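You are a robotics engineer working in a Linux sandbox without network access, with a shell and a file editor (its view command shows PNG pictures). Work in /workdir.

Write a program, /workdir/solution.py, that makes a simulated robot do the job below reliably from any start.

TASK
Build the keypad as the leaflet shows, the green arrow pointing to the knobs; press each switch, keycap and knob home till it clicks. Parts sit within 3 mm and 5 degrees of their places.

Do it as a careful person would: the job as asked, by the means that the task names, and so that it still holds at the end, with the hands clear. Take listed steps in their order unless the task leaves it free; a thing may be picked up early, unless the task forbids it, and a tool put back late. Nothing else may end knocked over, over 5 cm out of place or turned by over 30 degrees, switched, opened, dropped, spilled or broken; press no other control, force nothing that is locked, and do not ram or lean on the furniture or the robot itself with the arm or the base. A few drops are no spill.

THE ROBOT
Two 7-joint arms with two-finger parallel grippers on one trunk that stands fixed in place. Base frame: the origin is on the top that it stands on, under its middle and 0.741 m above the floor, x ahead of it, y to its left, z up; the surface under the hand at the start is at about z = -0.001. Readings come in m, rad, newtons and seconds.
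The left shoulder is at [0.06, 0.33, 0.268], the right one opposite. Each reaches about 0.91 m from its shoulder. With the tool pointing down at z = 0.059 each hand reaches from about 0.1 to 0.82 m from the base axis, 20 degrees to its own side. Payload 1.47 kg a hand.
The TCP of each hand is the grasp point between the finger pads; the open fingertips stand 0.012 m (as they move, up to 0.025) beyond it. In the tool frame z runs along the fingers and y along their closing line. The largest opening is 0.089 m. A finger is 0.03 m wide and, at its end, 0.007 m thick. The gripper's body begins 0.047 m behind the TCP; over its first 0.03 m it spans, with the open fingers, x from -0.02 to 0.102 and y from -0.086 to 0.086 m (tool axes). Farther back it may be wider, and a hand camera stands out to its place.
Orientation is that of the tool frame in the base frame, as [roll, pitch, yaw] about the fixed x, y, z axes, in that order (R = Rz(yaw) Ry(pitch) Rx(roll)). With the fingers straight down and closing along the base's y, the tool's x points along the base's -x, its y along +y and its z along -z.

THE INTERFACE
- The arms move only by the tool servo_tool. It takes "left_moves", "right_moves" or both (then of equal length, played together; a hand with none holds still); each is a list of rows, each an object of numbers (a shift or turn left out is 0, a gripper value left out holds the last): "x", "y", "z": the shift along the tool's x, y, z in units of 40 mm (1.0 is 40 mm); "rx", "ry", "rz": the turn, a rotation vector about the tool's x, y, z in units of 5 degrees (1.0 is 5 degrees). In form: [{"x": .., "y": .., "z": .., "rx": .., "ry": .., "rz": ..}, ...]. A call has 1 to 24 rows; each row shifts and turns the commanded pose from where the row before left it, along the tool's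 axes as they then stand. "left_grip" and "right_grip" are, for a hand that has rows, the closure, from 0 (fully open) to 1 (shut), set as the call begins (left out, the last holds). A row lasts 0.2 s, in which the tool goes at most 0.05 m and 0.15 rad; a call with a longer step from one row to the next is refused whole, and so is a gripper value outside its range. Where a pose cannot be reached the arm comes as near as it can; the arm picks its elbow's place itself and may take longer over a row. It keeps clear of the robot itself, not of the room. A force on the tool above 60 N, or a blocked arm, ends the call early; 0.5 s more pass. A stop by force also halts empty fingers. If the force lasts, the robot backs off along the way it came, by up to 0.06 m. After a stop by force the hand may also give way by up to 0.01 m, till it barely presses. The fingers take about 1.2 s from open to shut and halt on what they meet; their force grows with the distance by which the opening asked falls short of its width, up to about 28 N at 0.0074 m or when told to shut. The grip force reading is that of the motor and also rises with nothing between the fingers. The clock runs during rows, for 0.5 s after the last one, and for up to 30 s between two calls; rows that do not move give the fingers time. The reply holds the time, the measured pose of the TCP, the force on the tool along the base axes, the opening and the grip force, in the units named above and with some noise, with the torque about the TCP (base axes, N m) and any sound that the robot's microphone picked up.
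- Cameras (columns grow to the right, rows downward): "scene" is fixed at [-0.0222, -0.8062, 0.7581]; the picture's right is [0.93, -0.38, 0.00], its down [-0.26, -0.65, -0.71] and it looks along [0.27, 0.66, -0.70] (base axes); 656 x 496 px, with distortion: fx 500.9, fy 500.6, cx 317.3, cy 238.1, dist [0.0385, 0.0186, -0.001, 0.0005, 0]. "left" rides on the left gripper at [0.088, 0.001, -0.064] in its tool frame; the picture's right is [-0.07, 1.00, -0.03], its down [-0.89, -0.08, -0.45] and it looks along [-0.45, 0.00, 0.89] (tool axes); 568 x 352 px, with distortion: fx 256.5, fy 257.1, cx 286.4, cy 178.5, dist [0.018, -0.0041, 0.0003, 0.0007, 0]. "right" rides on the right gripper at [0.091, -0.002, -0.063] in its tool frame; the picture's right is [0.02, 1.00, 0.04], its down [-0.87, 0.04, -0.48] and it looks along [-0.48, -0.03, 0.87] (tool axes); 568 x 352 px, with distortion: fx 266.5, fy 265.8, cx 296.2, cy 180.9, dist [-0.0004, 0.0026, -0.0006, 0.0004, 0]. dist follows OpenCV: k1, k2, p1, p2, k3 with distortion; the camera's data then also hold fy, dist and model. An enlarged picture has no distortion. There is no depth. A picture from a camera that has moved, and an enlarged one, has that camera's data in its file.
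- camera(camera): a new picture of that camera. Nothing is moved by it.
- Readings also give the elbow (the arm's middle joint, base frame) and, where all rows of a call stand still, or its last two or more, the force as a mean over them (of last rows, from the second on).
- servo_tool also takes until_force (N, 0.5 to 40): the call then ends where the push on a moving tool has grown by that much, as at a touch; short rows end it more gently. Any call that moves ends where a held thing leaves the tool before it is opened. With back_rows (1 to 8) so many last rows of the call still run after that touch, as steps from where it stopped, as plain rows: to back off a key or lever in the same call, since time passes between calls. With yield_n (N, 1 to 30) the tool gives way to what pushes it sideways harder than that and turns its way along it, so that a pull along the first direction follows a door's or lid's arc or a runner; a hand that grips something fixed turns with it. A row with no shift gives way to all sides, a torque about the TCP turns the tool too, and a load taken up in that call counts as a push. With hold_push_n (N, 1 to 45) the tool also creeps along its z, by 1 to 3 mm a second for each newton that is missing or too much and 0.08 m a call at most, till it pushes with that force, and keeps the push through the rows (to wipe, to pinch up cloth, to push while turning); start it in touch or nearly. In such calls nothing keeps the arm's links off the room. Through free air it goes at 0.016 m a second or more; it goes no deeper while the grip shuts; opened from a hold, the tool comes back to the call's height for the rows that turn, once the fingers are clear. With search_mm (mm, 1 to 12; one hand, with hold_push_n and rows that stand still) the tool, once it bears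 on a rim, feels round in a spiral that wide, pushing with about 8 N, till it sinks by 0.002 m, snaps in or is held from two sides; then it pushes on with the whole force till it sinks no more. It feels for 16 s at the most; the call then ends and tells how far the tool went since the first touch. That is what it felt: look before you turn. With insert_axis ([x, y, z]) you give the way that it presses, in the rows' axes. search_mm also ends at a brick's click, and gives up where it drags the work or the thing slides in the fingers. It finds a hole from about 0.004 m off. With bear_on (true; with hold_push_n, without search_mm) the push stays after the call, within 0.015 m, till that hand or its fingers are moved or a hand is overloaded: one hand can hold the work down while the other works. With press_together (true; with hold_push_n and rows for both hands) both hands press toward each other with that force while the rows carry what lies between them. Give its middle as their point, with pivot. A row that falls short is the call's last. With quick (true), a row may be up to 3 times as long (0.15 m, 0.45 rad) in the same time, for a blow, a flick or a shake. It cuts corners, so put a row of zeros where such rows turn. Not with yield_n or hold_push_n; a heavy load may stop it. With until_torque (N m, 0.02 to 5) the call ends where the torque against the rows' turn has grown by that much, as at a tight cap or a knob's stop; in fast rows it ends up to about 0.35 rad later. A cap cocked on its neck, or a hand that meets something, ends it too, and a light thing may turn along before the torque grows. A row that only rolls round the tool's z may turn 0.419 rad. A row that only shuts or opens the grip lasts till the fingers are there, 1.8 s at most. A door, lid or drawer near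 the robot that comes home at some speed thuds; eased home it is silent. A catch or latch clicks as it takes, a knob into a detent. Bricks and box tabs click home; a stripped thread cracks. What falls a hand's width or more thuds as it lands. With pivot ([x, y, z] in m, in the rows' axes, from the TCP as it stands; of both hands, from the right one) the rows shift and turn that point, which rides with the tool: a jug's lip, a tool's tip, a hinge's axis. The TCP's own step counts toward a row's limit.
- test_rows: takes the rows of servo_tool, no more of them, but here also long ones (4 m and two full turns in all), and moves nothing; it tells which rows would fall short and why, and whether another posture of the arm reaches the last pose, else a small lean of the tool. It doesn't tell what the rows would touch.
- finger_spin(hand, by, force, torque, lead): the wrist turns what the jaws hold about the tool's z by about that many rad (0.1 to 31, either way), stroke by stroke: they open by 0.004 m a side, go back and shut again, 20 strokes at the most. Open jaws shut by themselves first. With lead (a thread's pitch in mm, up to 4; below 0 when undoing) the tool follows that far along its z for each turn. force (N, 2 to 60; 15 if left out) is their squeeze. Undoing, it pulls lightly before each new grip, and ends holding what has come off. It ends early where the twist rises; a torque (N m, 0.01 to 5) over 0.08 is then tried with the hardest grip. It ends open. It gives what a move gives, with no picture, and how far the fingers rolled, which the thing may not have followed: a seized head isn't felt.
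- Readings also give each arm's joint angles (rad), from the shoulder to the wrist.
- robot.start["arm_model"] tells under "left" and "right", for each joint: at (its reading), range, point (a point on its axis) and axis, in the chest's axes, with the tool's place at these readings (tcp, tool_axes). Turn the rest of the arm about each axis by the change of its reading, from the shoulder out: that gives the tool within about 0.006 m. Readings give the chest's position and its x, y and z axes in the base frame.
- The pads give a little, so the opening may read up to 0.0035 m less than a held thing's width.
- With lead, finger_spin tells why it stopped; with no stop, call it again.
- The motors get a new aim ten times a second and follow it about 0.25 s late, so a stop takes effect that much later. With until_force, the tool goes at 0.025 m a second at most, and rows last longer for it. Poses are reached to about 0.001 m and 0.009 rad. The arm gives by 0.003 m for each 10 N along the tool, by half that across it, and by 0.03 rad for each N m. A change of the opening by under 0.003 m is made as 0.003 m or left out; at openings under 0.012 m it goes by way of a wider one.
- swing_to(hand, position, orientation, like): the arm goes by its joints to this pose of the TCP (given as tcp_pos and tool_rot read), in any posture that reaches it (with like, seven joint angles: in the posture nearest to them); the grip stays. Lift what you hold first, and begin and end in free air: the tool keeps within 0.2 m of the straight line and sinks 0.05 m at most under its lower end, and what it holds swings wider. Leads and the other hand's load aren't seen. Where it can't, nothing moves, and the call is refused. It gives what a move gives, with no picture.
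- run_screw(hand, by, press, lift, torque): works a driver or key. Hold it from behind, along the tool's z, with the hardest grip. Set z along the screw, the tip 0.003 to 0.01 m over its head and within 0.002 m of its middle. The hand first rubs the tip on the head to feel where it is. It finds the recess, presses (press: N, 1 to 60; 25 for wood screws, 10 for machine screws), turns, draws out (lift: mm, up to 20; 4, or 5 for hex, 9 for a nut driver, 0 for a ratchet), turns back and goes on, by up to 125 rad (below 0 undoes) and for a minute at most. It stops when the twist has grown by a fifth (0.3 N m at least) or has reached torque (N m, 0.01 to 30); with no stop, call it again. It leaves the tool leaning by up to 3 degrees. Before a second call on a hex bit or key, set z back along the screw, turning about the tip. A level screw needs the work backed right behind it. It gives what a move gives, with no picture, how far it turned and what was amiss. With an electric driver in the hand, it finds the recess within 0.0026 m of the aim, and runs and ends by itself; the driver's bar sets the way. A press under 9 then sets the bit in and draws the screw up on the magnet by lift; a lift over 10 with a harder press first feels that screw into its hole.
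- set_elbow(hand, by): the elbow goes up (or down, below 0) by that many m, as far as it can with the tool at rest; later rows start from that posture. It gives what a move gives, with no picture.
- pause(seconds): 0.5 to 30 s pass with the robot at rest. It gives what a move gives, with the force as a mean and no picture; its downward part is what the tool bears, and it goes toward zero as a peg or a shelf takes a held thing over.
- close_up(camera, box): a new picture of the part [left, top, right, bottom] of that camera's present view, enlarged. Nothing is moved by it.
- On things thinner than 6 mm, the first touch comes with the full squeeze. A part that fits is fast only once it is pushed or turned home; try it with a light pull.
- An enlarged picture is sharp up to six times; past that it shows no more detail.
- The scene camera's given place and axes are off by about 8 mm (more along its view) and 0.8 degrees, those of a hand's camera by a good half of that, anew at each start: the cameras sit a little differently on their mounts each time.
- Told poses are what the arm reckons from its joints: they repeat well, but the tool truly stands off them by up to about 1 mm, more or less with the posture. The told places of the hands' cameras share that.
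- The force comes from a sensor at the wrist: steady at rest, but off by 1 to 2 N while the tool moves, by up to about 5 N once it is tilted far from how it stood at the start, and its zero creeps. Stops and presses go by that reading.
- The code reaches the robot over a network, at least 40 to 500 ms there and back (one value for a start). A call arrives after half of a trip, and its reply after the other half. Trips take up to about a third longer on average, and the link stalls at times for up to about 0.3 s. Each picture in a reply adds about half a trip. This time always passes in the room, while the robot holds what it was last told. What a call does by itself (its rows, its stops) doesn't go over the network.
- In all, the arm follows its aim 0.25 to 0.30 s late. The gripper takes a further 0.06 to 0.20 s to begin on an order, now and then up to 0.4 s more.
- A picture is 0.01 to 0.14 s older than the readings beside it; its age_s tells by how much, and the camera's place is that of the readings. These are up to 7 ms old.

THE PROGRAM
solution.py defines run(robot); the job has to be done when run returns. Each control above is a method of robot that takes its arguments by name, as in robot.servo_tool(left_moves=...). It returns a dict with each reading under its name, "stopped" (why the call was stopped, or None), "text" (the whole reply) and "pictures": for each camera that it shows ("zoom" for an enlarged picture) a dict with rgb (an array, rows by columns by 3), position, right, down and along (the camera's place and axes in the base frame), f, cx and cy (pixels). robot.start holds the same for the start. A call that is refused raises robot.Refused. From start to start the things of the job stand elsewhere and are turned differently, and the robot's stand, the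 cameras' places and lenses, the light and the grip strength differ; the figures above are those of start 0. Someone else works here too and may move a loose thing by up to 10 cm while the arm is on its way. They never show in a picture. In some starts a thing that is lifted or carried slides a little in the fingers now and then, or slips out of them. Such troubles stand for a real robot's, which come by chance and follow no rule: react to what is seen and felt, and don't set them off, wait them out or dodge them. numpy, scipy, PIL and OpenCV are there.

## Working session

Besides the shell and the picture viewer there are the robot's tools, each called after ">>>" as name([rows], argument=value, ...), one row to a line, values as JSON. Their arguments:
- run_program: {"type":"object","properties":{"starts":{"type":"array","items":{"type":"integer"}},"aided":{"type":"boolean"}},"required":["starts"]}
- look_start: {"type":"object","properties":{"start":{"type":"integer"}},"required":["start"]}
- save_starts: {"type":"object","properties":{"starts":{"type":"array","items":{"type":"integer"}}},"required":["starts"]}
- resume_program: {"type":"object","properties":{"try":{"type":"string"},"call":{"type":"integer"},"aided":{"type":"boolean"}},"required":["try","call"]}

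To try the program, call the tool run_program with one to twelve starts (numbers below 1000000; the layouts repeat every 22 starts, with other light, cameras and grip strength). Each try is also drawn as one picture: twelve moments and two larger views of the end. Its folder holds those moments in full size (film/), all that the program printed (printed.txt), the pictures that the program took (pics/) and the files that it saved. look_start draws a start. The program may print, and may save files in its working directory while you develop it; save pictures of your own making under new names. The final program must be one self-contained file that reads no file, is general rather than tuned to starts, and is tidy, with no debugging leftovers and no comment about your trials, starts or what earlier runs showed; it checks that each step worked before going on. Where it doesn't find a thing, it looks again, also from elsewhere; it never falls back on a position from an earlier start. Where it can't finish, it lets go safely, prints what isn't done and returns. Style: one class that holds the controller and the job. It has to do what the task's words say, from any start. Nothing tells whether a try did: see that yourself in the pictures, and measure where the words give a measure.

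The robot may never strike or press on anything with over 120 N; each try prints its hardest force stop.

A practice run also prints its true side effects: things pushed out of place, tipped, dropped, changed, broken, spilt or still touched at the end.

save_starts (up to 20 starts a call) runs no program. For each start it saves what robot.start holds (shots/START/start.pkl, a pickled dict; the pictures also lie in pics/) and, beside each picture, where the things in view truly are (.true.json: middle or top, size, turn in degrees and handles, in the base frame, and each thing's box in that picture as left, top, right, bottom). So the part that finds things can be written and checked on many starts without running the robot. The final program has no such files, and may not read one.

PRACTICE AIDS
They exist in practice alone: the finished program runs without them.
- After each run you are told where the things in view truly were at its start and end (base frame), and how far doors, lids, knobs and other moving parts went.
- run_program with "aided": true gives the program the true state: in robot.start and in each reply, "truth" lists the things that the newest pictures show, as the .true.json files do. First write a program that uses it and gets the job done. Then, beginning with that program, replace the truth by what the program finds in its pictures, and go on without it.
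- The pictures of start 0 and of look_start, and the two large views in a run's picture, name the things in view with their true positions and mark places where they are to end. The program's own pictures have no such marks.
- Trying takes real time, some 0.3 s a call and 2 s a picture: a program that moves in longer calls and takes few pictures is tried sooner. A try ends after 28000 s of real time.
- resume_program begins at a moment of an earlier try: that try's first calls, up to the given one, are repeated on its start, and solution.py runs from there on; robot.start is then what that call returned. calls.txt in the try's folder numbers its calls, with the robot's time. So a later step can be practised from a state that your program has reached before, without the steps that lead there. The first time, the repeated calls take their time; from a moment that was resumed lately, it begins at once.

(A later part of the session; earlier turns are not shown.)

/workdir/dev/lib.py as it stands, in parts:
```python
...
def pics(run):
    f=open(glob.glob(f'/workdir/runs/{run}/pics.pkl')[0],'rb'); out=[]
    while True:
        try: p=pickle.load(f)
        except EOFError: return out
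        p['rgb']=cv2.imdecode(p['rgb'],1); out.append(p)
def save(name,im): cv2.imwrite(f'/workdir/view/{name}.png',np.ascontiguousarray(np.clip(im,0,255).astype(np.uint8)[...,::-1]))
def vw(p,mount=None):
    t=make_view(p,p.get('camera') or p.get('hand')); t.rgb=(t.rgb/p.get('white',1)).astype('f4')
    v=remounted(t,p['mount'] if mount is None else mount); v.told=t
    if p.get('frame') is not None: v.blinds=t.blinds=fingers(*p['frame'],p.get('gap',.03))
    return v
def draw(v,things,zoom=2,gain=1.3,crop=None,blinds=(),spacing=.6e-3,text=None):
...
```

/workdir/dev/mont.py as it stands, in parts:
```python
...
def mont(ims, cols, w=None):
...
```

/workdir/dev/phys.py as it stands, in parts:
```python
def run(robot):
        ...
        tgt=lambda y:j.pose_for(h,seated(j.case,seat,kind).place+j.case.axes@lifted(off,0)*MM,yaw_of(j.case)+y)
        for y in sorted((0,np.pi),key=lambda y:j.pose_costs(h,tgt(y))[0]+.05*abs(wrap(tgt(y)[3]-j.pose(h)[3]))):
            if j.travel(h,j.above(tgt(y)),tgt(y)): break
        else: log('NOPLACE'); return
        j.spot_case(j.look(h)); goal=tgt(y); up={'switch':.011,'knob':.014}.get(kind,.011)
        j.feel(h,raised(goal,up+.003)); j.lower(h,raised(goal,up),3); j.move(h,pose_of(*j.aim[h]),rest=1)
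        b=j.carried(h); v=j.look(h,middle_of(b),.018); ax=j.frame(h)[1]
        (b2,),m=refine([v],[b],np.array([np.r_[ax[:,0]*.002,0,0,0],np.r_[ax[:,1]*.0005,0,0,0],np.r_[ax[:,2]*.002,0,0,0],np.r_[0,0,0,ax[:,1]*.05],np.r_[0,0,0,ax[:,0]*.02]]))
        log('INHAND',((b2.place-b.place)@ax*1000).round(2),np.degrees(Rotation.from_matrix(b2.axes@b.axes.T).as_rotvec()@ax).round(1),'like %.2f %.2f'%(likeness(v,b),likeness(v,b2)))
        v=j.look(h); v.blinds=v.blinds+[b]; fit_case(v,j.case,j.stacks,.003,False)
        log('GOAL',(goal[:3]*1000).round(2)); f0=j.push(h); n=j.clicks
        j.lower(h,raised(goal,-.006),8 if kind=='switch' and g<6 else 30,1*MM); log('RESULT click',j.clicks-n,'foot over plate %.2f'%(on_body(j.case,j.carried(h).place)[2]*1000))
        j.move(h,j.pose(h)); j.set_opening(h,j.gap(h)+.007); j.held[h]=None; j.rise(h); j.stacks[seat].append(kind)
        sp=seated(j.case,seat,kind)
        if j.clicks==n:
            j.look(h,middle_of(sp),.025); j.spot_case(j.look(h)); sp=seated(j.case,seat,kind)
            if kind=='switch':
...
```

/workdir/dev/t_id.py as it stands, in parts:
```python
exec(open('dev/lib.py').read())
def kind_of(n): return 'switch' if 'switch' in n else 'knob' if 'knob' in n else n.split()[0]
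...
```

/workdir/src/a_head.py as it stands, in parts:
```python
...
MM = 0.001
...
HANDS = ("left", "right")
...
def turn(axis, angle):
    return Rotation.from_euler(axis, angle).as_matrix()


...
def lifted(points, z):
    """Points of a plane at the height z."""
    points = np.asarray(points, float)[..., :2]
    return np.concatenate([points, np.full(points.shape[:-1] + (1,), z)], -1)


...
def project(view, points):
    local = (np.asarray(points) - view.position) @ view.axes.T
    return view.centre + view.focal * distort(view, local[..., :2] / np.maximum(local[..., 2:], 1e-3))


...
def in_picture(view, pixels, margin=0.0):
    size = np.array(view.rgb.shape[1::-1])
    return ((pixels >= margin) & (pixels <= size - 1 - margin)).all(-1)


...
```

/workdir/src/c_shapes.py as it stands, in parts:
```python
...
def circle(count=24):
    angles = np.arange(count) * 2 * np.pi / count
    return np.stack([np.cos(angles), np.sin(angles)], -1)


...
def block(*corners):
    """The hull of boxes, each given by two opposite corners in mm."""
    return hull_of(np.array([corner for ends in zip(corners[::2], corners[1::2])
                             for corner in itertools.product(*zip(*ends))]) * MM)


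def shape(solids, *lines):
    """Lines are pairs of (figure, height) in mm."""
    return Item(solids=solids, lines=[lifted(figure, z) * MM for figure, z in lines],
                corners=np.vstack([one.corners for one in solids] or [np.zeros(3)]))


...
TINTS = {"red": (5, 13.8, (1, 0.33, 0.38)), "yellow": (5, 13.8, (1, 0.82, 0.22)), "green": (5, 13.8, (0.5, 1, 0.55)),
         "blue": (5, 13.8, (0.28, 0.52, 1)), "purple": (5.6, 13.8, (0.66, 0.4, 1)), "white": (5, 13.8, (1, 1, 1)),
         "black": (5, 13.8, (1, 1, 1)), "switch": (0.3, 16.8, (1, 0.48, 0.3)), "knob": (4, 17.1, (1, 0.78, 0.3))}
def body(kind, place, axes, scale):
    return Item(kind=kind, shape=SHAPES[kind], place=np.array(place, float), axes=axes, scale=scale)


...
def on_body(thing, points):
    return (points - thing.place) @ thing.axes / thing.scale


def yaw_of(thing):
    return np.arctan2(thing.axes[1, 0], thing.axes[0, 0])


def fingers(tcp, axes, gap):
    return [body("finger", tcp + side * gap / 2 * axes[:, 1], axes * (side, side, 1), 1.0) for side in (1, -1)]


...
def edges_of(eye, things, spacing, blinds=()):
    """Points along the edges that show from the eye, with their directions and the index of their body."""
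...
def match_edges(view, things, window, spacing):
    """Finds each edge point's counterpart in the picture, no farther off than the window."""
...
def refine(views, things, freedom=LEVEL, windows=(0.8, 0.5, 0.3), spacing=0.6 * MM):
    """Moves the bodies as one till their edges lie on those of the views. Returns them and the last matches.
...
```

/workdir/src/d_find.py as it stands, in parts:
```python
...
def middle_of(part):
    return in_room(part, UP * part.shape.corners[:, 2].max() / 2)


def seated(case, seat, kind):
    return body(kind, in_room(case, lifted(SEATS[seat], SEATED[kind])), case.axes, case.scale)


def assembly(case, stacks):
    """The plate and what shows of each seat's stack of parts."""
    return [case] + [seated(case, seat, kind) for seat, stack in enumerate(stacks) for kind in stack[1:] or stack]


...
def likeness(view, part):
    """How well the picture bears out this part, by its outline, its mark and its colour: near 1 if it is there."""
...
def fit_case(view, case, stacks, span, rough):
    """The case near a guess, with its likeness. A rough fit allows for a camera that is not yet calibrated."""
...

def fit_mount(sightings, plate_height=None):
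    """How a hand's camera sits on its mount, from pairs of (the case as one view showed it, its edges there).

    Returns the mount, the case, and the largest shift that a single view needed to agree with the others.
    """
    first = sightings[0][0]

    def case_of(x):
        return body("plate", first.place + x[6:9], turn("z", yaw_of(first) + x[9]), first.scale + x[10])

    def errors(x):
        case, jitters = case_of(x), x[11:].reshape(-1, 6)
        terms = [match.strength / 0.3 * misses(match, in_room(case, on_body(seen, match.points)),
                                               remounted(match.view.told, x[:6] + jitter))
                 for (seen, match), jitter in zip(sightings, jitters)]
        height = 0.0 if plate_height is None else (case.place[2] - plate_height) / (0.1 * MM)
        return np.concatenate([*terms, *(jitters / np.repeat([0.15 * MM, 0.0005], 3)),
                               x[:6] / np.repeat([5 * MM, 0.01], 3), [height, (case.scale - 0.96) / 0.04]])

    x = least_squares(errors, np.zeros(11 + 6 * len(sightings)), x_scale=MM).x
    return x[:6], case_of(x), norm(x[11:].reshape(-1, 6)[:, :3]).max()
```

>>> run_program(starts=[13], aided=true)

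```text
start 13: the program ran to its end; ended at 132 s after 99 calls; force stops 0; side effects: none; picture: runs/013_start13/film.png
truly, at the start (base frame, m): keypad case middle [0.34, -0.14, 0.013], turned 125.0 degrees; key switch middle [0.489, 0.116, 0.003], turned -111.0 degrees; black keycap middle [0.304, -0.369, 0.002], turned 78.0 degrees; key switch middle [0.495, 0.221, 0.003], turned -116.0 degrees; green keycap middle [0.22, -0.504, 0.002], turned 57.0 degrees; key switch middle [0.163, 0.006, 0.003], turned 36.0 degrees; white keycap middle [0.112, -0.21, 0.002], turned 47.0 degrees; key switch middle [0.186, -0.188, 0.003], turned 52.0 degrees; yellow keycap middle [0.263, -0.269, 0.002], turned 95.0 degrees; key switch middle [0.409, 0.264, 0.003], turned 73.0 degrees; purple keycap middle [0.432, -0.447, 0.002], turned -77.0 degrees; key switch middle [0.447, 0.08, 0.003], turned 52.0 degrees; blue keycap middle [0.365, -0.284, 0.002], turned 94.0 degrees; key switch middle [0.186, 0.059, 0.003], turned 174.0 degrees; red keycap middle [0.367, -0.324, 0.002], turned 151.0 degrees; brass knob middle [0.297, -0.288, 0.003], turned -91.0 degrees
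truly, at the end (base frame, m): keypad case middle [0.34, -0.14, 0.013], turned 125.0 degrees; key switch middle [0.489, 0.116, 0.003], turned -111.0 degrees; black keycap middle [0.304, -0.369, 0.002], turned 78.0 degrees; key switch middle [0.495, 0.221, 0.003], turned -116.0 degrees; green keycap middle [0.22, -0.504, 0.002], turned 57.0 degrees; key switch middle [0.163, 0.006, 0.003], turned 36.0 degrees; white keycap middle [0.112, -0.21, 0.002], turned 47.0 degrees; key switch middle [0.186, -0.188, 0.003], turned 52.0 degrees; yellow keycap middle [0.263, -0.269, 0.002], turned 95.0 degrees; key switch middle [0.409, 0.264, 0.003], turned 73.0 degrees; purple keycap middle [0.432, -0.447, 0.002], turned -77.0 degrees; key switch middle [0.447, 0.08, 0.003], turned 52.0 degrees; blue keycap middle [0.365, -0.284, 0.002], turned 94.0 degrees; key switch middle [0.186, 0.059, 0.003], turned 174.0 degrees; red keycap middle [0.367, -0.324, 0.002], turned 151.0 degrees; brass knob middle [0.297, -0.288, 0.003], turned -91.0 degrees
```

```bash
cd /workdir; grep EXP runs/013_start13/log.txt
```

```text
EXP steps 0 (0.6 0.3 0.0|-0.0 -0.1) (0.3 0.0 0.0|-0.0 -0.1) (0.4 0.6 0.2|-0.0 -0.1) (-0.2 0.0 -0.3|-0.0 -0.1) (-0.3 -0.1 -0.1|-0.0 -0.1) (-0.3 0.3 -0.2|-0.0 -0.1) (0.7 -0.1 1.0|-0.0 -0.1) (-0.0 0.2 0.1|-0.0 -0.1) (-0.4 0.6 -0.1|-0.0 -0.1) (0.3 -0.2 0.8|-0.0 -0.1)
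EXP steps 1 (0.3 0.1 0.1|-0.0 -0.1) (-0.2 -0.1 0.1|-0.0 -0.1) (0.4 -0.5 0.0|-0.0 -0.1) (0.3 0.7 0.2|-0.0 -0.1) (0.3 0.1 0.0|-0.0 -0.1) (0.2 0.5 0.0|-0.0 -0.1) (-0.0 0.1 -0.2|-0.0 -0.1) (0.3 -0.2 0.0|-0.0 -0.1) (-0.1 -0.2 0.0|-0.0 -0.1) (0.4 0.5 0.7|-0.0 -0.1)
EXP steps 2 (0.2 0.0 0.6|-0.0 -0.1) (0.1 -0.4 0.3|-0.0 -0.1) (0.2 0.5 1.0|-0.0 -0.1) (0.2 0.7 0.7|-0.0 -0.1) (0.1 0.6 0.2|-0.0 -0.1) (0.2 0.7 0.0|-0.0 -0.1) (-0.0 0.4 0.6|-0.0 -0.1) (-0.1 0.6 0.3|-0.0 -0.1) (-0.2 0.5 -0.1|-0.0 -0.1) (0.5 0.1 0.7|-0.0 -0.1)
EXP diag (-0.2 0.2 0.0|-0.1 -0.2) (0.5 0.3 0.9|-0.1 0.2) (0.5 0.5 0.9|0.1 0.4) (0.6 0.7 1.2|0.1 0.4) (1.0 0.7 1.1|0.4 0.6) (1.1 0.8 1.2|0.3 0.7) (1.3 0.8 1.3|0.8 0.7) (1.0 1.2 1.8|0.9 0.9)
EXP diag (-0.2 -0.1 0.1|-0.2 -0.0) (-0.2 -0.2 0.4|-0.2 -0.0) (0.2 0.1 0.5|-0.0 0.1) (0.1 0.4 1.4|-0.0 0.1) (0.4 1.3 0.9|0.5 0.3) (0.4 1.2 1.3|0.5 0.3) (0.5 1.3 1.4|0.5 0.3) (1.7 1.5 1.7|0.5 0.8)
EXP swing (0.3 0.3 -0.2|0.0 0.1) (0.3 0.4 -0.2|0.0 0.1) (0.3 0.4 -0.2|0.0 0.1) (0.2 0.4 1.0|0.0 0.1) (0.5 1.2 0.7|0.5 0.1) (1.4 1.1 0.9|0.5 0.5) (0.9 1.2 0.8|0.5 0.5) (1.0 1.2 0.8|0.5 0.5)
EXP small {} (-0.3 0.3 -0.2|0.0 0.1) (0.6 0.0 -0.4|0.0 0.1) (0.5 0.1 -0.4|0.0 0.1) (0.5 0.1 -0.4|0.0 0.1) (0.5 0.1 -0.4|0.0 0.1) (0.5 0.1 -0.4|0.0 0.1) (1.8 -0.1 -0.3|0.0 0.1) (1.7 -0.1 -0.3|0.0 0.1)
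EXP small {'until_force': 10.0} (-0.2 0.4 -0.4|0.0 0.1) (-0.2 0.4 -0.4|0.0 0.1) (0.9 0.2 -0.7|0.0 0.1) (0.9 0.3 -0.7|0.0 0.1) (0.9 0.2 -0.7|0.0 0.1) (0.9 0.2 -0.7|0.0 0.1) (0.9 0.3 -0.7|0.0 0.1) (1.4 -0.1 -0.5|0.0 0.1)
EXP small {'yield_n': 10.0} (-0.3 0.3 -0.5|0.0 0.1) (-0.3 0.3 -0.5|0.0 0.1) (-0.3 0.3 -0.5|0.0 0.1) (-0.3 0.3 -0.5|0.0 0.1) (0.6 0.2 0.6|0.0 0.1) (0.6 0.3 0.6|0.0 0.1) (0.5 0.3 0.5|0.0 0.1) (0.5 0.3 0.6|0.0 0.1)
EXP small {'quick': True} (-0.3 0.3 0.5|0.0 0.1) (-0.3 0.3 0.5|0.0 0.1) (-0.3 0.3 0.5|0.0 0.1) (-0.3 0.3 0.5|0.0 0.1) (-0.0 0.5 0.4|0.0 0.1) (-0.0 0.5 0.4|0.0 0.1) (0.9 0.2 0.4|0.0 0.1) (0.9 0.3 0.4|0.0 0.1)
```

```bash
cd /workdir && cat > dev/t_hand.py <<'EOF'
exec(open('dev/lib.py').read())
P=pics('010_start13'); ims=[]; H=[]
for a,p in zip(P,P[1:]):
    if p['who'].endswith('pick') and p['gap']<.022: H.append([a,p])
    if p['held'] and p['f']>800 and len(H[-1])==2: H[-1].append(p)
tip=shape([block((-15,0,-9),(15,3,24.5))])
for a,p,q in H:
    k,pl,ax=q['held']; row=[]
    for pic in p,q:
        v=vw(pic); tcp,A=pic['frame']; s={'left':.9343,'right':.927}[pic['camera']]; b=body(k,tcp+A@pl,A@ax,s)
        F=np.array([np.r_[A[:,0]*.002,0,0,0],np.r_[A[:,1]*.001,0,0,0],np.r_[A[:,2]*.002,0,0,0],np.r_[0,0,0,A[:,1]*.03],np.r_[0,0,0,A[:,0]*.03],np.r_[0,0,0,A[:,2]*.02]])
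        (b2,),m=refine([v],[b],F,(1,.8,.5,.3,.3,.3)); t=v.told
        row+=[((b2.place-b.place)@A*1000).round(2),np.degrees(Rotation.from_matrix(b2.axes@b.axes.T).as_rotvec()@A).round(1),'%.2f %.2f'%(likeness(v,b),likeness(v,b2)),((t.position-tcp)@A*1000).round(1)]
        im=draw(v,[b],zoom=1,gain=2); v.blinds=[]
        for f in fingers(tcp,A,pic['gap']):
            f.shape=tip
            for u in project(v,edges_of(v.position,[f],.001).points): cv2.circle(im,tuple(u.round().astype(int).tolist()),1,(0,255,255))
        ims.append(im[:,84:484])
    print(k,p['camera'][0],*row)
save('a',mont([ims[i] for i in(0,1,6,7,14,15,-2,-1)],4))
EOF
python3 -W ignore dev/t_hand.py
```

```text
switch l [-0.23  0.11  0.56] [-0.3  1.7  0.4] 0.84 0.86 [ 92.5  -4.8 -62.7] [-0.03 -0.31  0.7 ] [0.1 1.2 0.5] 0.18 0.91 [ 92.8  -4.9 -62.4]
switch l [-0.69 -0.03  0.96] [0.3 1.6 0.4] 0.86 0.87 [ 92.8  -5.  -62.4] [-0.2  -0.3   0.26] [-0.   0.7 -0.5] 0.48 0.80 [ 92.7  -5.3 -62.4]
switch l [ 0.05 -0.16  0.23] [0.8 1.3 0.5] 0.91 0.91 [ 92.8  -5.  -62.4] [ 0.07 -0.06  0.11] [0.7 1.4 0.4] 0.86 0.88 [ 92.6  -4.9 -62.6]
switch l [-0.37 -0.13  0.68] [0.8 1.8 0.3] 0.89 0.90 [ 92.7  -4.7 -62.3] [ 0.3  -0.64 -0.29] [1.  1.  0.6] 0.42 0.87 [ 92.8  -5.1 -62.5]
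switch l [-0.31 -0.12  0.55] [0.7 1.1 0.4] 0.91 0.91 [ 92.5  -4.8 -62.5] [ 0.09 -0.83  0.45] [1.6 1.  1.4] 0.40 0.88 [ 92.7  -5.2 -62.1]
switch l [-0.72  0.05  0.72] [ 0.1 -0.2 -0.1] 0.88 0.87 [ 92.6  -4.8 -62.3] [ 0.83 -0.94 -0.63] [1.7 0.7 1.1] 0.57 0.89 [ 92.7  -5.2 -62.5]
switch l [-0.04  0.03  0.34] [-0.   1.3  0.1] 0.85 0.86 [ 92.6  -5.  -62.3] [-0.42 -0.04  1.18] [0.9 1.4 0.4] 0.61 0.89 [ 92.9  -4.9 -62.3]
black r [ 0.54 -0.03 -0.37] [ 0.3  0.7 -0.1] 0.79 0.81 [ 91.6   5.7 -61. ] [ 0.37 -0.19 -0.49] [ 0.3  0.6 -0.6] 0.50 0.68 [ 91.4   5.5 -61. ]
green r [ 0.55  0.   -0.33] [ 0.1  0.9 -0.1] 0.97 0.96 [ 91.4   5.7 -60.7] [ 0.37 -0.3  -0.26] [ 0.2  0.8 -0.7] 0.83 0.99 [ 91.6   5.4 -60.9]
yellow l [-0.51  0.09  0.65] [-0.5  0.8 -0.3] 0.90 0.97 [ 92.6  -5.  -62.4] [0.03 0.09 0.15] [-0.  -0.3 -0.3] 0.94 0.99 [ 92.9  -4.9 -62.5]
purple r [ 0.93 -0.15 -0.68] [ 0.7  0.5 -0.1] 0.92 0.93 [ 91.4   5.4 -61.1] [ 0.91  0.27 -0.56] [ 0.5 -0.   0.5] 0.54 0.95 [ 91.5   5.8 -60.9]
blue r [ 0.73 -0.06 -0.51] [0.3 0.8 0. ] 0.98 0.98 [ 91.3   5.6 -61. ] [ 0.94  0.12 -0.47] [0.4 0.7 0.3] 0.79 0.98 [ 91.8   5.6 -61. ]
red r [ 0.24 -0.04 -0.06] [0.2 1.  0.2] 0.95 0.94 [ 91.6   5.7 -61.2] [ 0.41 -0.51 -0.2 ] [ 0.5  1.1 -0.8] 0.68 0.98 [ 91.5   5.3 -60.9]
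knob r [ 0.92  0.04 -0.69] [0.1 0.1 0.3] 0.97 0.96 [ 91.6   6.  -61.1] [ 0.65 -0.25 -0.42] [ 0.  -0.   0.6] 0.80 0.98 [ 91.4   5.4 -61. ]
```

View /workdir/view/a.png

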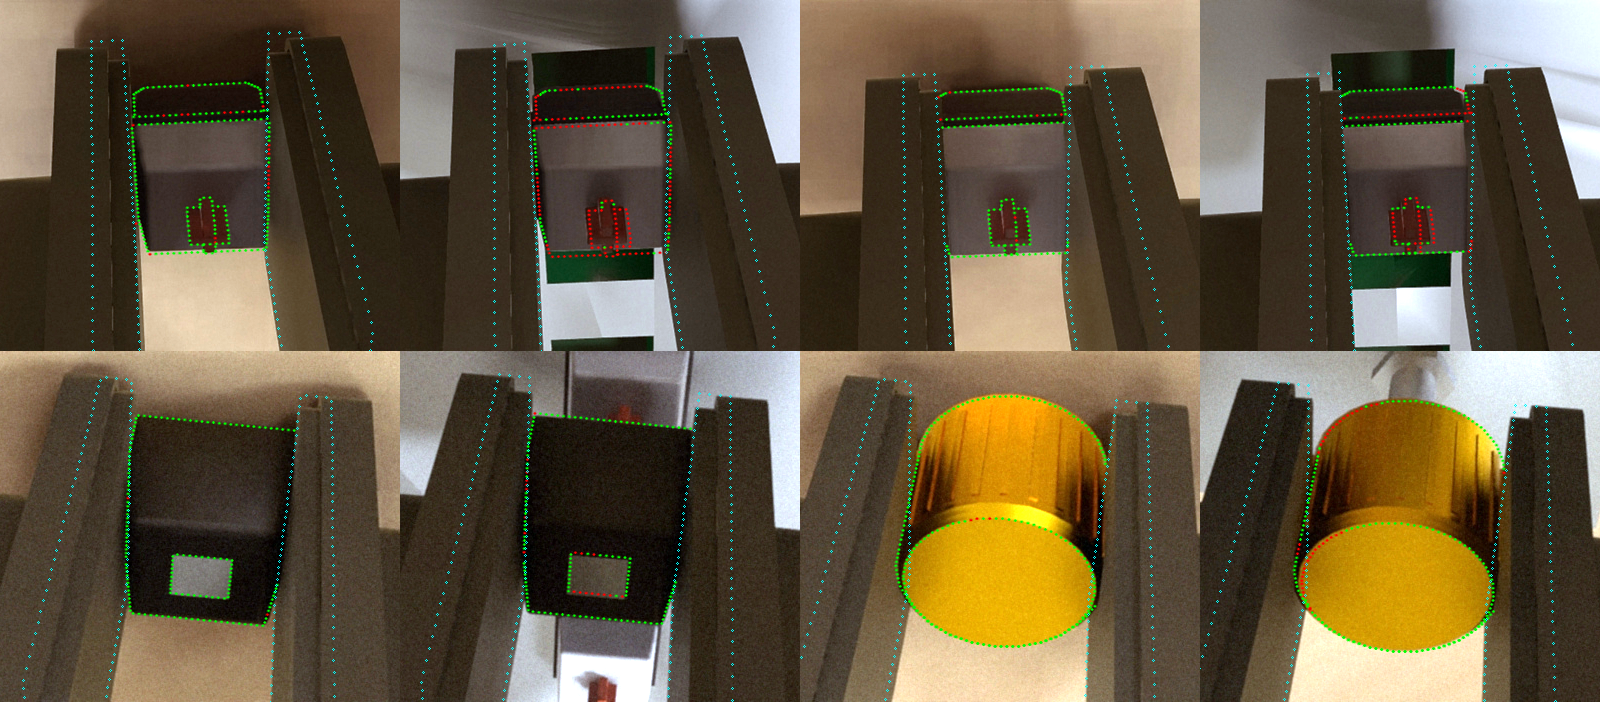

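```bash
cd /workdir && python3 - <<'EOF'
s=open('src/d_find.py').read()
s=s.replace("def fit_mount(sightings, plate_height=None):","def fit_mount(sightings, plate_height=None, scale=None):")
s=s.replace('''        return np.concatenate([*terms, *(jitters / np.repeat([0.15 * MM, 0.0005], 3)),
                               x[:6] / np.repeat([5 * MM, 0.01], 3), [height, (case.scale - 0.96) / 0.04]])''','''        size = (case.scale - 0.96) / 0.04 if scale is None else (case.scale - scale) / 0.0002
        return np.concatenate([*terms, *(jitters / np.repeat([0.15 * MM, 0.0005], 3)),
                               x[:6] / np.repeat([5 * MM, 0.01], 3), [height, size]])''')
open('src/d_find.py','w').write(s)
EOF
cat > dev/t_seat.py <<'EOF'
exec(open('dev/lib.py').read())
P=pics('010_start13'); M={}; Z={'left':.0175,'right':.0178}; S=.931
for h in HANDS:
    sg=[]
    for p in P:
        if p['who'].endswith('sight_case') and p['camera']==h:
            v=vw(p); c=fit_case(v,body('plate',(.34,-.14,.018),turn('z',np.radians(124.7)),S),p['stacks'],.02,True)
            sg.append((c,match_edges(v,[seated(c,k,'hole') for k in range(7)],.0007,.0015)))
    M[h],c,d=fit_mount(sg,Z[h],S); print(M[h]*1000,c.place*1000,d)
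ims=[]
for p in P:
    if p['who'].endswith('run') and not p['held'] and p['n']<513 or p['n']>742:
        h=p['camera']; v=vw(p,M[h]); c=body('plate',lifted(p['case'][0],Z[h]),turn('z',yaw_of(Item(axes=p['case'][1]))),S)
        if p['f']>400: z=v; continue
        c=fit_case(v,c,[s if len(s)==1 else [] for s in p['stacks']],.008,False); out=[]
        for b in assembly(c,p['stacks'])[1:]:
            if b.kind in TINTS and in_picture(z,project(z,middle_of(b)),100):
                A=p['frame'][1]; (q,),m=refine([z],[b],np.array([[0,0,.002,0,0,0],np.r_[A[:,1]*.001,0,0,0]]),(2,1.5,1,.5,.3)); out+=[b.kind,on_body(c,q.place)[2].round(5)*1000,'y %.2f'%((q.place-b.place)@A[:,1]*1000),'%.2f'%likeness(z,q)]
        print(p['n'],h,'%.2f'%fit_case(v,c,p['stacks'],.008,False).likeness,*out)
        if 355<p['n']<362 or 510<p['n']<514: ims.append(draw(v,assembly(c,p['stacks']),zoom=2.5,spacing=.0012)[:620,350:1150])
save('a',mont(ims,2))
EOF
python3 -W ignore dev/t_seat.py
```

```text
[-0.513  3.896  2.944  6.137  3.694 -0.063] [ 340.147 -140.639   17.501] 0.0003095606997953547
[-3.163  0.741  3.497 -6.043 -3.979  0.589] [ 340.762 -140.104   17.801] 0.0002465076437505139
133 left 0.86 switch -4.78 y -0.08 0.89
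146 left 0.85 switch -6.0200000000000005 y -0.04 0.83
178 left 0.80 switch -4.62 y 0.01 0.92
189 left 0.78 switch -6.25 y -0.02 0.83
227 left 0.76 switch -6.14 y -0.04 0.87
260 left 0.75 switch -6.09 y 0.02 0.86
295 left 0.71 switch -6.04 y 0.06 0.86
340 left 0.70 switch -5.74 y 0.11 -0.23
359 left 0.74 switch -5.8 y -0.08 0.86
402 left 0.72 switch -5.33 y 0.26 -0.28
431 left 0.70 switch -5.74 y 0.32 -0.27
475 right 0.65 switch -5.47 y 0.03 0.47 black 2.63 y -1.23 0.68
477 right 0.63 switch -5.53 y 0.04 0.45 black 2.54 y -1.41 0.61
512 right 0.63 switch -6.18 y -0.11 0.05 green 2.46 y -0.32 0.46
746 right 0.55 knob 1.8699999999999999 y -0.06 0.83
```

```bash
cd /workdir && ls -la . src dev runs && wc -l src/*.py && cat src/a_head.py src/b_leaflet.py
```

```text
.:
total 100
drwxr-xr-x  9 agent agent  4096 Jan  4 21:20 .
drwxr-xr-x 22 root  root   4096 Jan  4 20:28 ..
drwxr-xr-x  2 agent agent  4096 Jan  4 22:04 dev
drwxr-xr-x  2 agent agent  4096 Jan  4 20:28 pics
drwxr-xr-x 14 agent agent  4096 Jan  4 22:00 runs
drwxr-xr-x 28 agent agent  4096 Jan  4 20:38 shots
-rw-r--r--  1 agent agent 59697 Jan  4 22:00 solution.py
drwxr-xr-x  2 agent agent  4096 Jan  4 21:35 src
drwxr-xr-x  3 agent agent  4096 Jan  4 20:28 start0
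drwxr-xr-x  2 agent agent  4096 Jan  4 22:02 view

dev:
total 84
drwxr-xr-x 2 agent agent 4096 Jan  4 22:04 .
drwxr-xr-x 9 agent agent 4096 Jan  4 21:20 ..
-rw-r--r-- 1 agent agent 5145 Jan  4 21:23 arm_old.py
-rw-r--r-- 1 agent agent 4016 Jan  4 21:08 ba0.py
-rw-r--r-- 1 agent agent 3201 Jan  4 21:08 base.py
-rw-r--r-- 1 agent agent 1223 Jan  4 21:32 cal009.pkl
-rw-r--r-- 1 agent agent 2508 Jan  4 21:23 collect.py
-rw-r--r-- 1 agent agent 3988 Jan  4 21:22 leaflets.pkl
-rwxr-xr-x 1 agent agent  180 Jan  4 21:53 lg.sh
-rw-r--r-- 1 agent agent 1973 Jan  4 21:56 lib.py
-rw-r--r-- 1 agent agent  817 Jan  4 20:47 mont.py
-rw-r--r-- 1 agent agent 3333 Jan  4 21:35 phys.py
-rw-r--r-- 1 agent agent 2785 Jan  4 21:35 spy.py
-rw-r--r-- 1 agent agent 1252 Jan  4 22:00 stick.py
-rw-r--r-- 1 agent agent 2911 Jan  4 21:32 t_cal.py
-rw-r--r-- 1 agent agent 1424 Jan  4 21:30 t_case.py
-rw-r--r-- 1 agent agent 1262 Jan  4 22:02 t_hand.py
-rw-r--r-- 1 agent agent  914 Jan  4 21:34 t_id.py
-rw-r--r-- 1 agent agent 1423 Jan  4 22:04 t_seat.py
-rw-r--r-- 1 agent agent 2236 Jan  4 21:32 t_shape.py

runs:
total 56
drwxr-xr-x 14 agent agent 4096 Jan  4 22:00 .
drwxr-xr-x  9 agent agent 4096 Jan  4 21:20 ..
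drwxr-xr-x  3 agent agent 4096 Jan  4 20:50 003_start5
drwxr-xr-x  4 agent agent 4096 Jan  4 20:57 004_start5
drwxr-xr-x  4 agent agent 4096 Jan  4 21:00 005_start5
drwxr-xr-x  4 agent agent 4096 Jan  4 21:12 006_start5
drwxr-xr-x  4 agent agent 4096 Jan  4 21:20 007_start13
drwxr-xr-x  4 agent agent 4096 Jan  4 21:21 008_start13
drwxr-xr-x  4 agent agent 4096 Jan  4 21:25 009_start15
drwxr-xr-x  4 agent agent 4096 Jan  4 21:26 009_start7
drwxr-xr-x  4 agent agent 4096 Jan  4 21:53 010_start13
drwxr-xr-x  4 agent agent 4096 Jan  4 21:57 011_start13
drwxr-xr-x  4 agent agent 4096 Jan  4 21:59 012_start13
drwxr-xr-x  4 agent agent 4096 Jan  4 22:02 013_start13

src:
total 80
drwxr-xr-x 2 agent agent  4096 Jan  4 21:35 .
drwxr-xr-x 9 agent agent  4096 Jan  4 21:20 ..
-rw-r--r-- 1 agent agent  5105 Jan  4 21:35 a_head.py
-rw-r--r-- 1 agent agent  3239 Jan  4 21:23 b_leaflet.py
-rw-r--r-- 1 agent agent 12320 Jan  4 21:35 c_shapes.py
-rw-r--r-- 1 agent agent  5584 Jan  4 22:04 d_find.py
-rw-r--r-- 1 agent agent  8189 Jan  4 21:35 e_arm.py
-rw-r--r-- 1 agent agent 12352 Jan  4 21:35 f_ctrl.py
-rw-r--r-- 1 agent agent  8955 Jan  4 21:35 g_job.py
  129 src/a_head.py
   64 src/b_leaflet.py
  240 src/c_shapes.py
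  109 src/d_find.py
  166 src/e_arm.py
  231 src/f_ctrl.py
  162 src/g_job.py
 1101 total
"""Builds the keypad: seven switches, then two rows of keycaps as the leaflet shows, then two knobs.

Lengths are in metres in the base frame. The shapes of the parts are given at nominal size and are
multiplied by the scale that is measured on the case.
"""
import itertools
from collections import Counter
from types import SimpleNamespace as Item

import cv2
import numpy as np
from scipy.optimize import least_squares, linear_sum_assignment
from scipy.spatial import ConvexHull
from scipy.spatial.transform import Rotation

MM = 0.001
UP = np.array([0.0, 0.0, 1.0])
HANDS = ("left", "right")
SQUARE = np.array([(-1.0, -1.0), (1.0, -1.0), (1.0, 1.0), (-1.0, 1.0)])

# The case, in its own frame: origin in the middle of the plate, x toward the knobs.
# The sockets are listed in the order in which the leaflet caps them.
CASE_HALF = np.array([82, 50]) * MM
CASE_HEIGHT = 25 * MM
SOCKETS = np.array([(26 * k - 48.6, 22) for k in range(3)] + [(26 * k - 61.6, -24) for k in range(4)]) * MM
SHAFTS = np.array([(56, 22), (56, -24)]) * MM
SEATS = np.vstack([SOCKETS, SHAFTS])
COLOURS = ("red", "yellow", "green", "blue", "purple", "white", "black")
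NEEDED = ("switch",) * len(SOCKETS) + COLOURS + ("knob",) * len(SHAFTS)


# ---------------------------------------------------------------- geometry and cameras

def turn(axis, angle):
    return Rotation.from_euler(axis, angle).as_matrix()


def wrap(angle, period=2 * np.pi):
    return (angle + period / 2) % period - period / 2


def norm(vectors):
    return np.linalg.norm(vectors, axis=-1)


def unit(vectors):
    return vectors / np.maximum(norm(vectors), 1e-12)[..., None]


def lifted(points, z):
    """Points of a plane at the height z."""
    points = np.asarray(points, float)[..., :2]
    return np.concatenate([points, np.full(points.shape[:-1] + (1,), z)], -1)


def make_view(picture, camera):
    """A picture with its camera's data; pixel centres lie on whole numbers."""
    axes = Rotation.from_matrix([picture["right"], picture["down"], picture["along"]]).as_matrix()
    return Item(rgb=np.ascontiguousarray(picture["rgb"], np.float32), camera=camera, axes=axes, blinds=[],
                position=np.array(picture["position"], float),
                focal=np.array([picture["f"], picture.get("fy", picture["f"])], float),
                centre=np.array([picture["cx"], picture["cy"]], float) - 0.5,
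                dist=np.array(picture.get("dist", np.zeros(5)), float))


def remounted(view, mount):
    """The view with its camera shifted by mount[:3] and turned by mount[3:], in its own axes."""
    return Item(**{**vars(view), "position": view.position + mount[:3] @ view.axes,
                   "axes": Rotation.from_rotvec(mount[3:]).as_matrix().T @ view.axes})


def distort(view, flat):
    k1, k2, p1, p2 = view.dist[:4]
    x, y = flat[..., 0], flat[..., 1]
    r2 = np.minimum(x * x + y * y, 3.0)
    gain = 1 + k1 * r2 + k2 * r2 * r2
    return np.stack([x * gain + 2 * p1 * x * y + p2 * (r2 + 2 * x * x),
                     y * gain + p1 * (r2 + 2 * y * y) + 2 * p2 * x * y], -1)


def project(view, points):
    local = (np.asarray(points) - view.position) @ view.axes.T
    return view.centre + view.focal * distort(view, local[..., :2] / np.maximum(local[..., 2:], 1e-3))


def rays(view, pixels):
    seen = (np.asarray(pixels, float) - view.centre) / view.focal
    flat = seen
    for _ in range(6):
        flat = flat + seen - distort(view, flat)
    return unit(lifted(flat, 1.0) @ view.axes)


def on_level(view, pixels, z):
    """Where the rays through these pixels meet the level plane at z."""
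    ray = rays(view, pixels)
    return view.position + ray * ((z - view.position[2]) / np.minimum(ray[..., 2:], -1e-3))


def in_picture(view, pixels, margin=0.0):
    size = np.array(view.rgb.shape[1::-1])
    return ((pixels >= margin) & (pixels <= size - 1 - margin)).all(-1)


def sample(image, pixels):
    """Bilinear samples of an image at an (n, m, 2) array of pixels."""
    return cv2.remap(image, np.ascontiguousarray(pixels, np.float32), None, cv2.INTER_LINEAR,
                     borderMode=cv2.BORDER_REPLICATE)


def dark_quads(grey, levels, min_area, opening):
    """Four-sided dark patches, corners clockwise in the picture, each listed once."""
    found = []
    for level in levels:
        mask = cv2.morphologyEx((grey < level).astype(np.uint8), cv2.MORPH_OPEN,
                                np.ones((opening, opening), np.uint8))
        for contour in cv2.findContours(mask, cv2.RETR_LIST, cv2.CHAIN_APPROX_NONE)[0]:
            area = -cv2.contourArea(contour, True)
            if area < min_area:
                continue
            hull = cv2.convexHull(contour).astype(np.float32)
            if len(hull) < 4 or area < 0.85 * cv2.contourArea(hull):
                continue
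            quad = cv2.approxPolyN(hull, 4).reshape(-1, 2)
            if len(quad) != 4 or area < 0.82 * cv2.contourArea(quad):
                continue
            if all(norm(quad[:, None] - known).min(1).max() > 1.5 for known in found):
                found.append(quad)
    return found


# ---------------------------------------------------------------- the leaflet

# Printed colours of the keys and knobs, relative to the grey of the printed case.
PRINTED = {"red": (1.25, 0.45, 0.45), "yellow": (1.3, 0.95, 0.3), "green": (0.45, 0.85, 0.5),
           "blue": (0.4, 0.6, 1.2), "purple": (0.8, 0.45, 1.1), "white": (1.3, 1.3, 1.3),
           "black": (0.45, 0.45, 0.45), "knob": (1.35, 0.95, 0.3)}
PANEL_HALF = np.array([0.07, 0.0427])
# The leaflet's frame: origin in the middle of its foot, x to the reader's right, y away from the reader.
PANEL_PLACE = np.array([0.121, 0.03, 0.056])
LEAFLET_SIZE = np.array([0.43, 0.2, 0.265])
LEAFLET_LEAN = np.radians(60)


def read_panel(rgb, quad):
    """Reads a quad as the leaflet's plan of the keypad: (misfit, the colour of each socket, the plan's grey)."""
    plan = np.float32(SQUARE * CASE_HALF * (1, -1))
    to_picture = cv2.getPerspectiveTransform(plan, np.float32(quad))

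    def colour(centres, offsets):
        pixels = cv2.perspectiveTransform(np.float32(centres[:, None] + offsets), to_picture)
        return np.median(sample(rgb, pixels).astype(float) + 1, axis=1)

    ring = np.vstack([SQUARE * 4.5, (SQUARE + np.roll(SQUARE, 1, 0)) * 2.7]) * MM
    bare = colour(np.array([(x, y) for x in (-65, -30, 0, 35, 70) for y in (-42, 0, 42)]) * MM, SQUARE * MM)
    grey = np.median(bare, axis=0)
    cost = norm(colour(SOCKETS, ring)[:, None] / grey - np.array([PRINTED[name] for name in COLOURS]))
    sockets, names = linear_sum_assignment(cost)
    misfit = (cost[sockets, names].mean() + 0.5 * norm(colour(SHAFTS, ring) / grey - PRINTED["knob"]).mean()
              + norm(bare / grey - 1).mean())
    return misfit, [COLOURS[k] for k in names], grey


def find_panel(view):
    """The best match for the leaflet's plan in a view, or None."""
    grey = cv2.GaussianBlur(cv2.cvtColor(view.rgb, cv2.COLOR_RGB2GRAY), (0, 0), 0.7)
    best = None
    for quad in dark_quads(grey, 30 * 1.1 ** np.arange(21), 300, 5):
        for k in range(4):
            corners = np.roll(quad, k, 0)
            misfit, colours, plate = read_panel(view.rgb, corners)
            if misfit < (best.misfit if best else 0.7):
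                best = Item(view=view, corners=corners, misfit=misfit, colours=colours, grey=plate)
    return best


def locate_leaflet(panels):
    """The leaflet's frame, from views of its plan."""
    def misses(x):
        axes = turn("z", x[3]) @ turn("x", x[4])
        corners = x[:3] + lifted(SQUARE * PANEL_HALF * (1, -1) * x[5], 0) @ axes.T
        terms = [(x[2] - PANEL_PLACE[2]) / 0.005, (x[4] - LEAFLET_LEAN) / 0.01, (x[5] - 1) / 0.025]
        for panel in panels:
            off = project(panel.view, corners) - panel.corners
            terms += [*(off - off.mean(0)).ravel(), *off.mean(0) / (0.02 * panel.view.focal)]
        return np.array(terms)

    middle = on_level(panels[0].view, panels[0].corners.mean(0), PANEL_PLACE[2])
    foot = on_level(panels[0].view, panels[0].corners[[3, 2]], 0.015)
    yaw = np.arctan2(*(foot[1] - foot[0])[1::-1])
    x = least_squares(misses, [*middle, yaw, LEAFLET_LEAN, 1.0], x_scale=0.01).x
    axes = turn("z", x[3])
    return Item(origin=lifted(x[:3] - axes @ PANEL_PLACE, 0.0), axes=axes)
```

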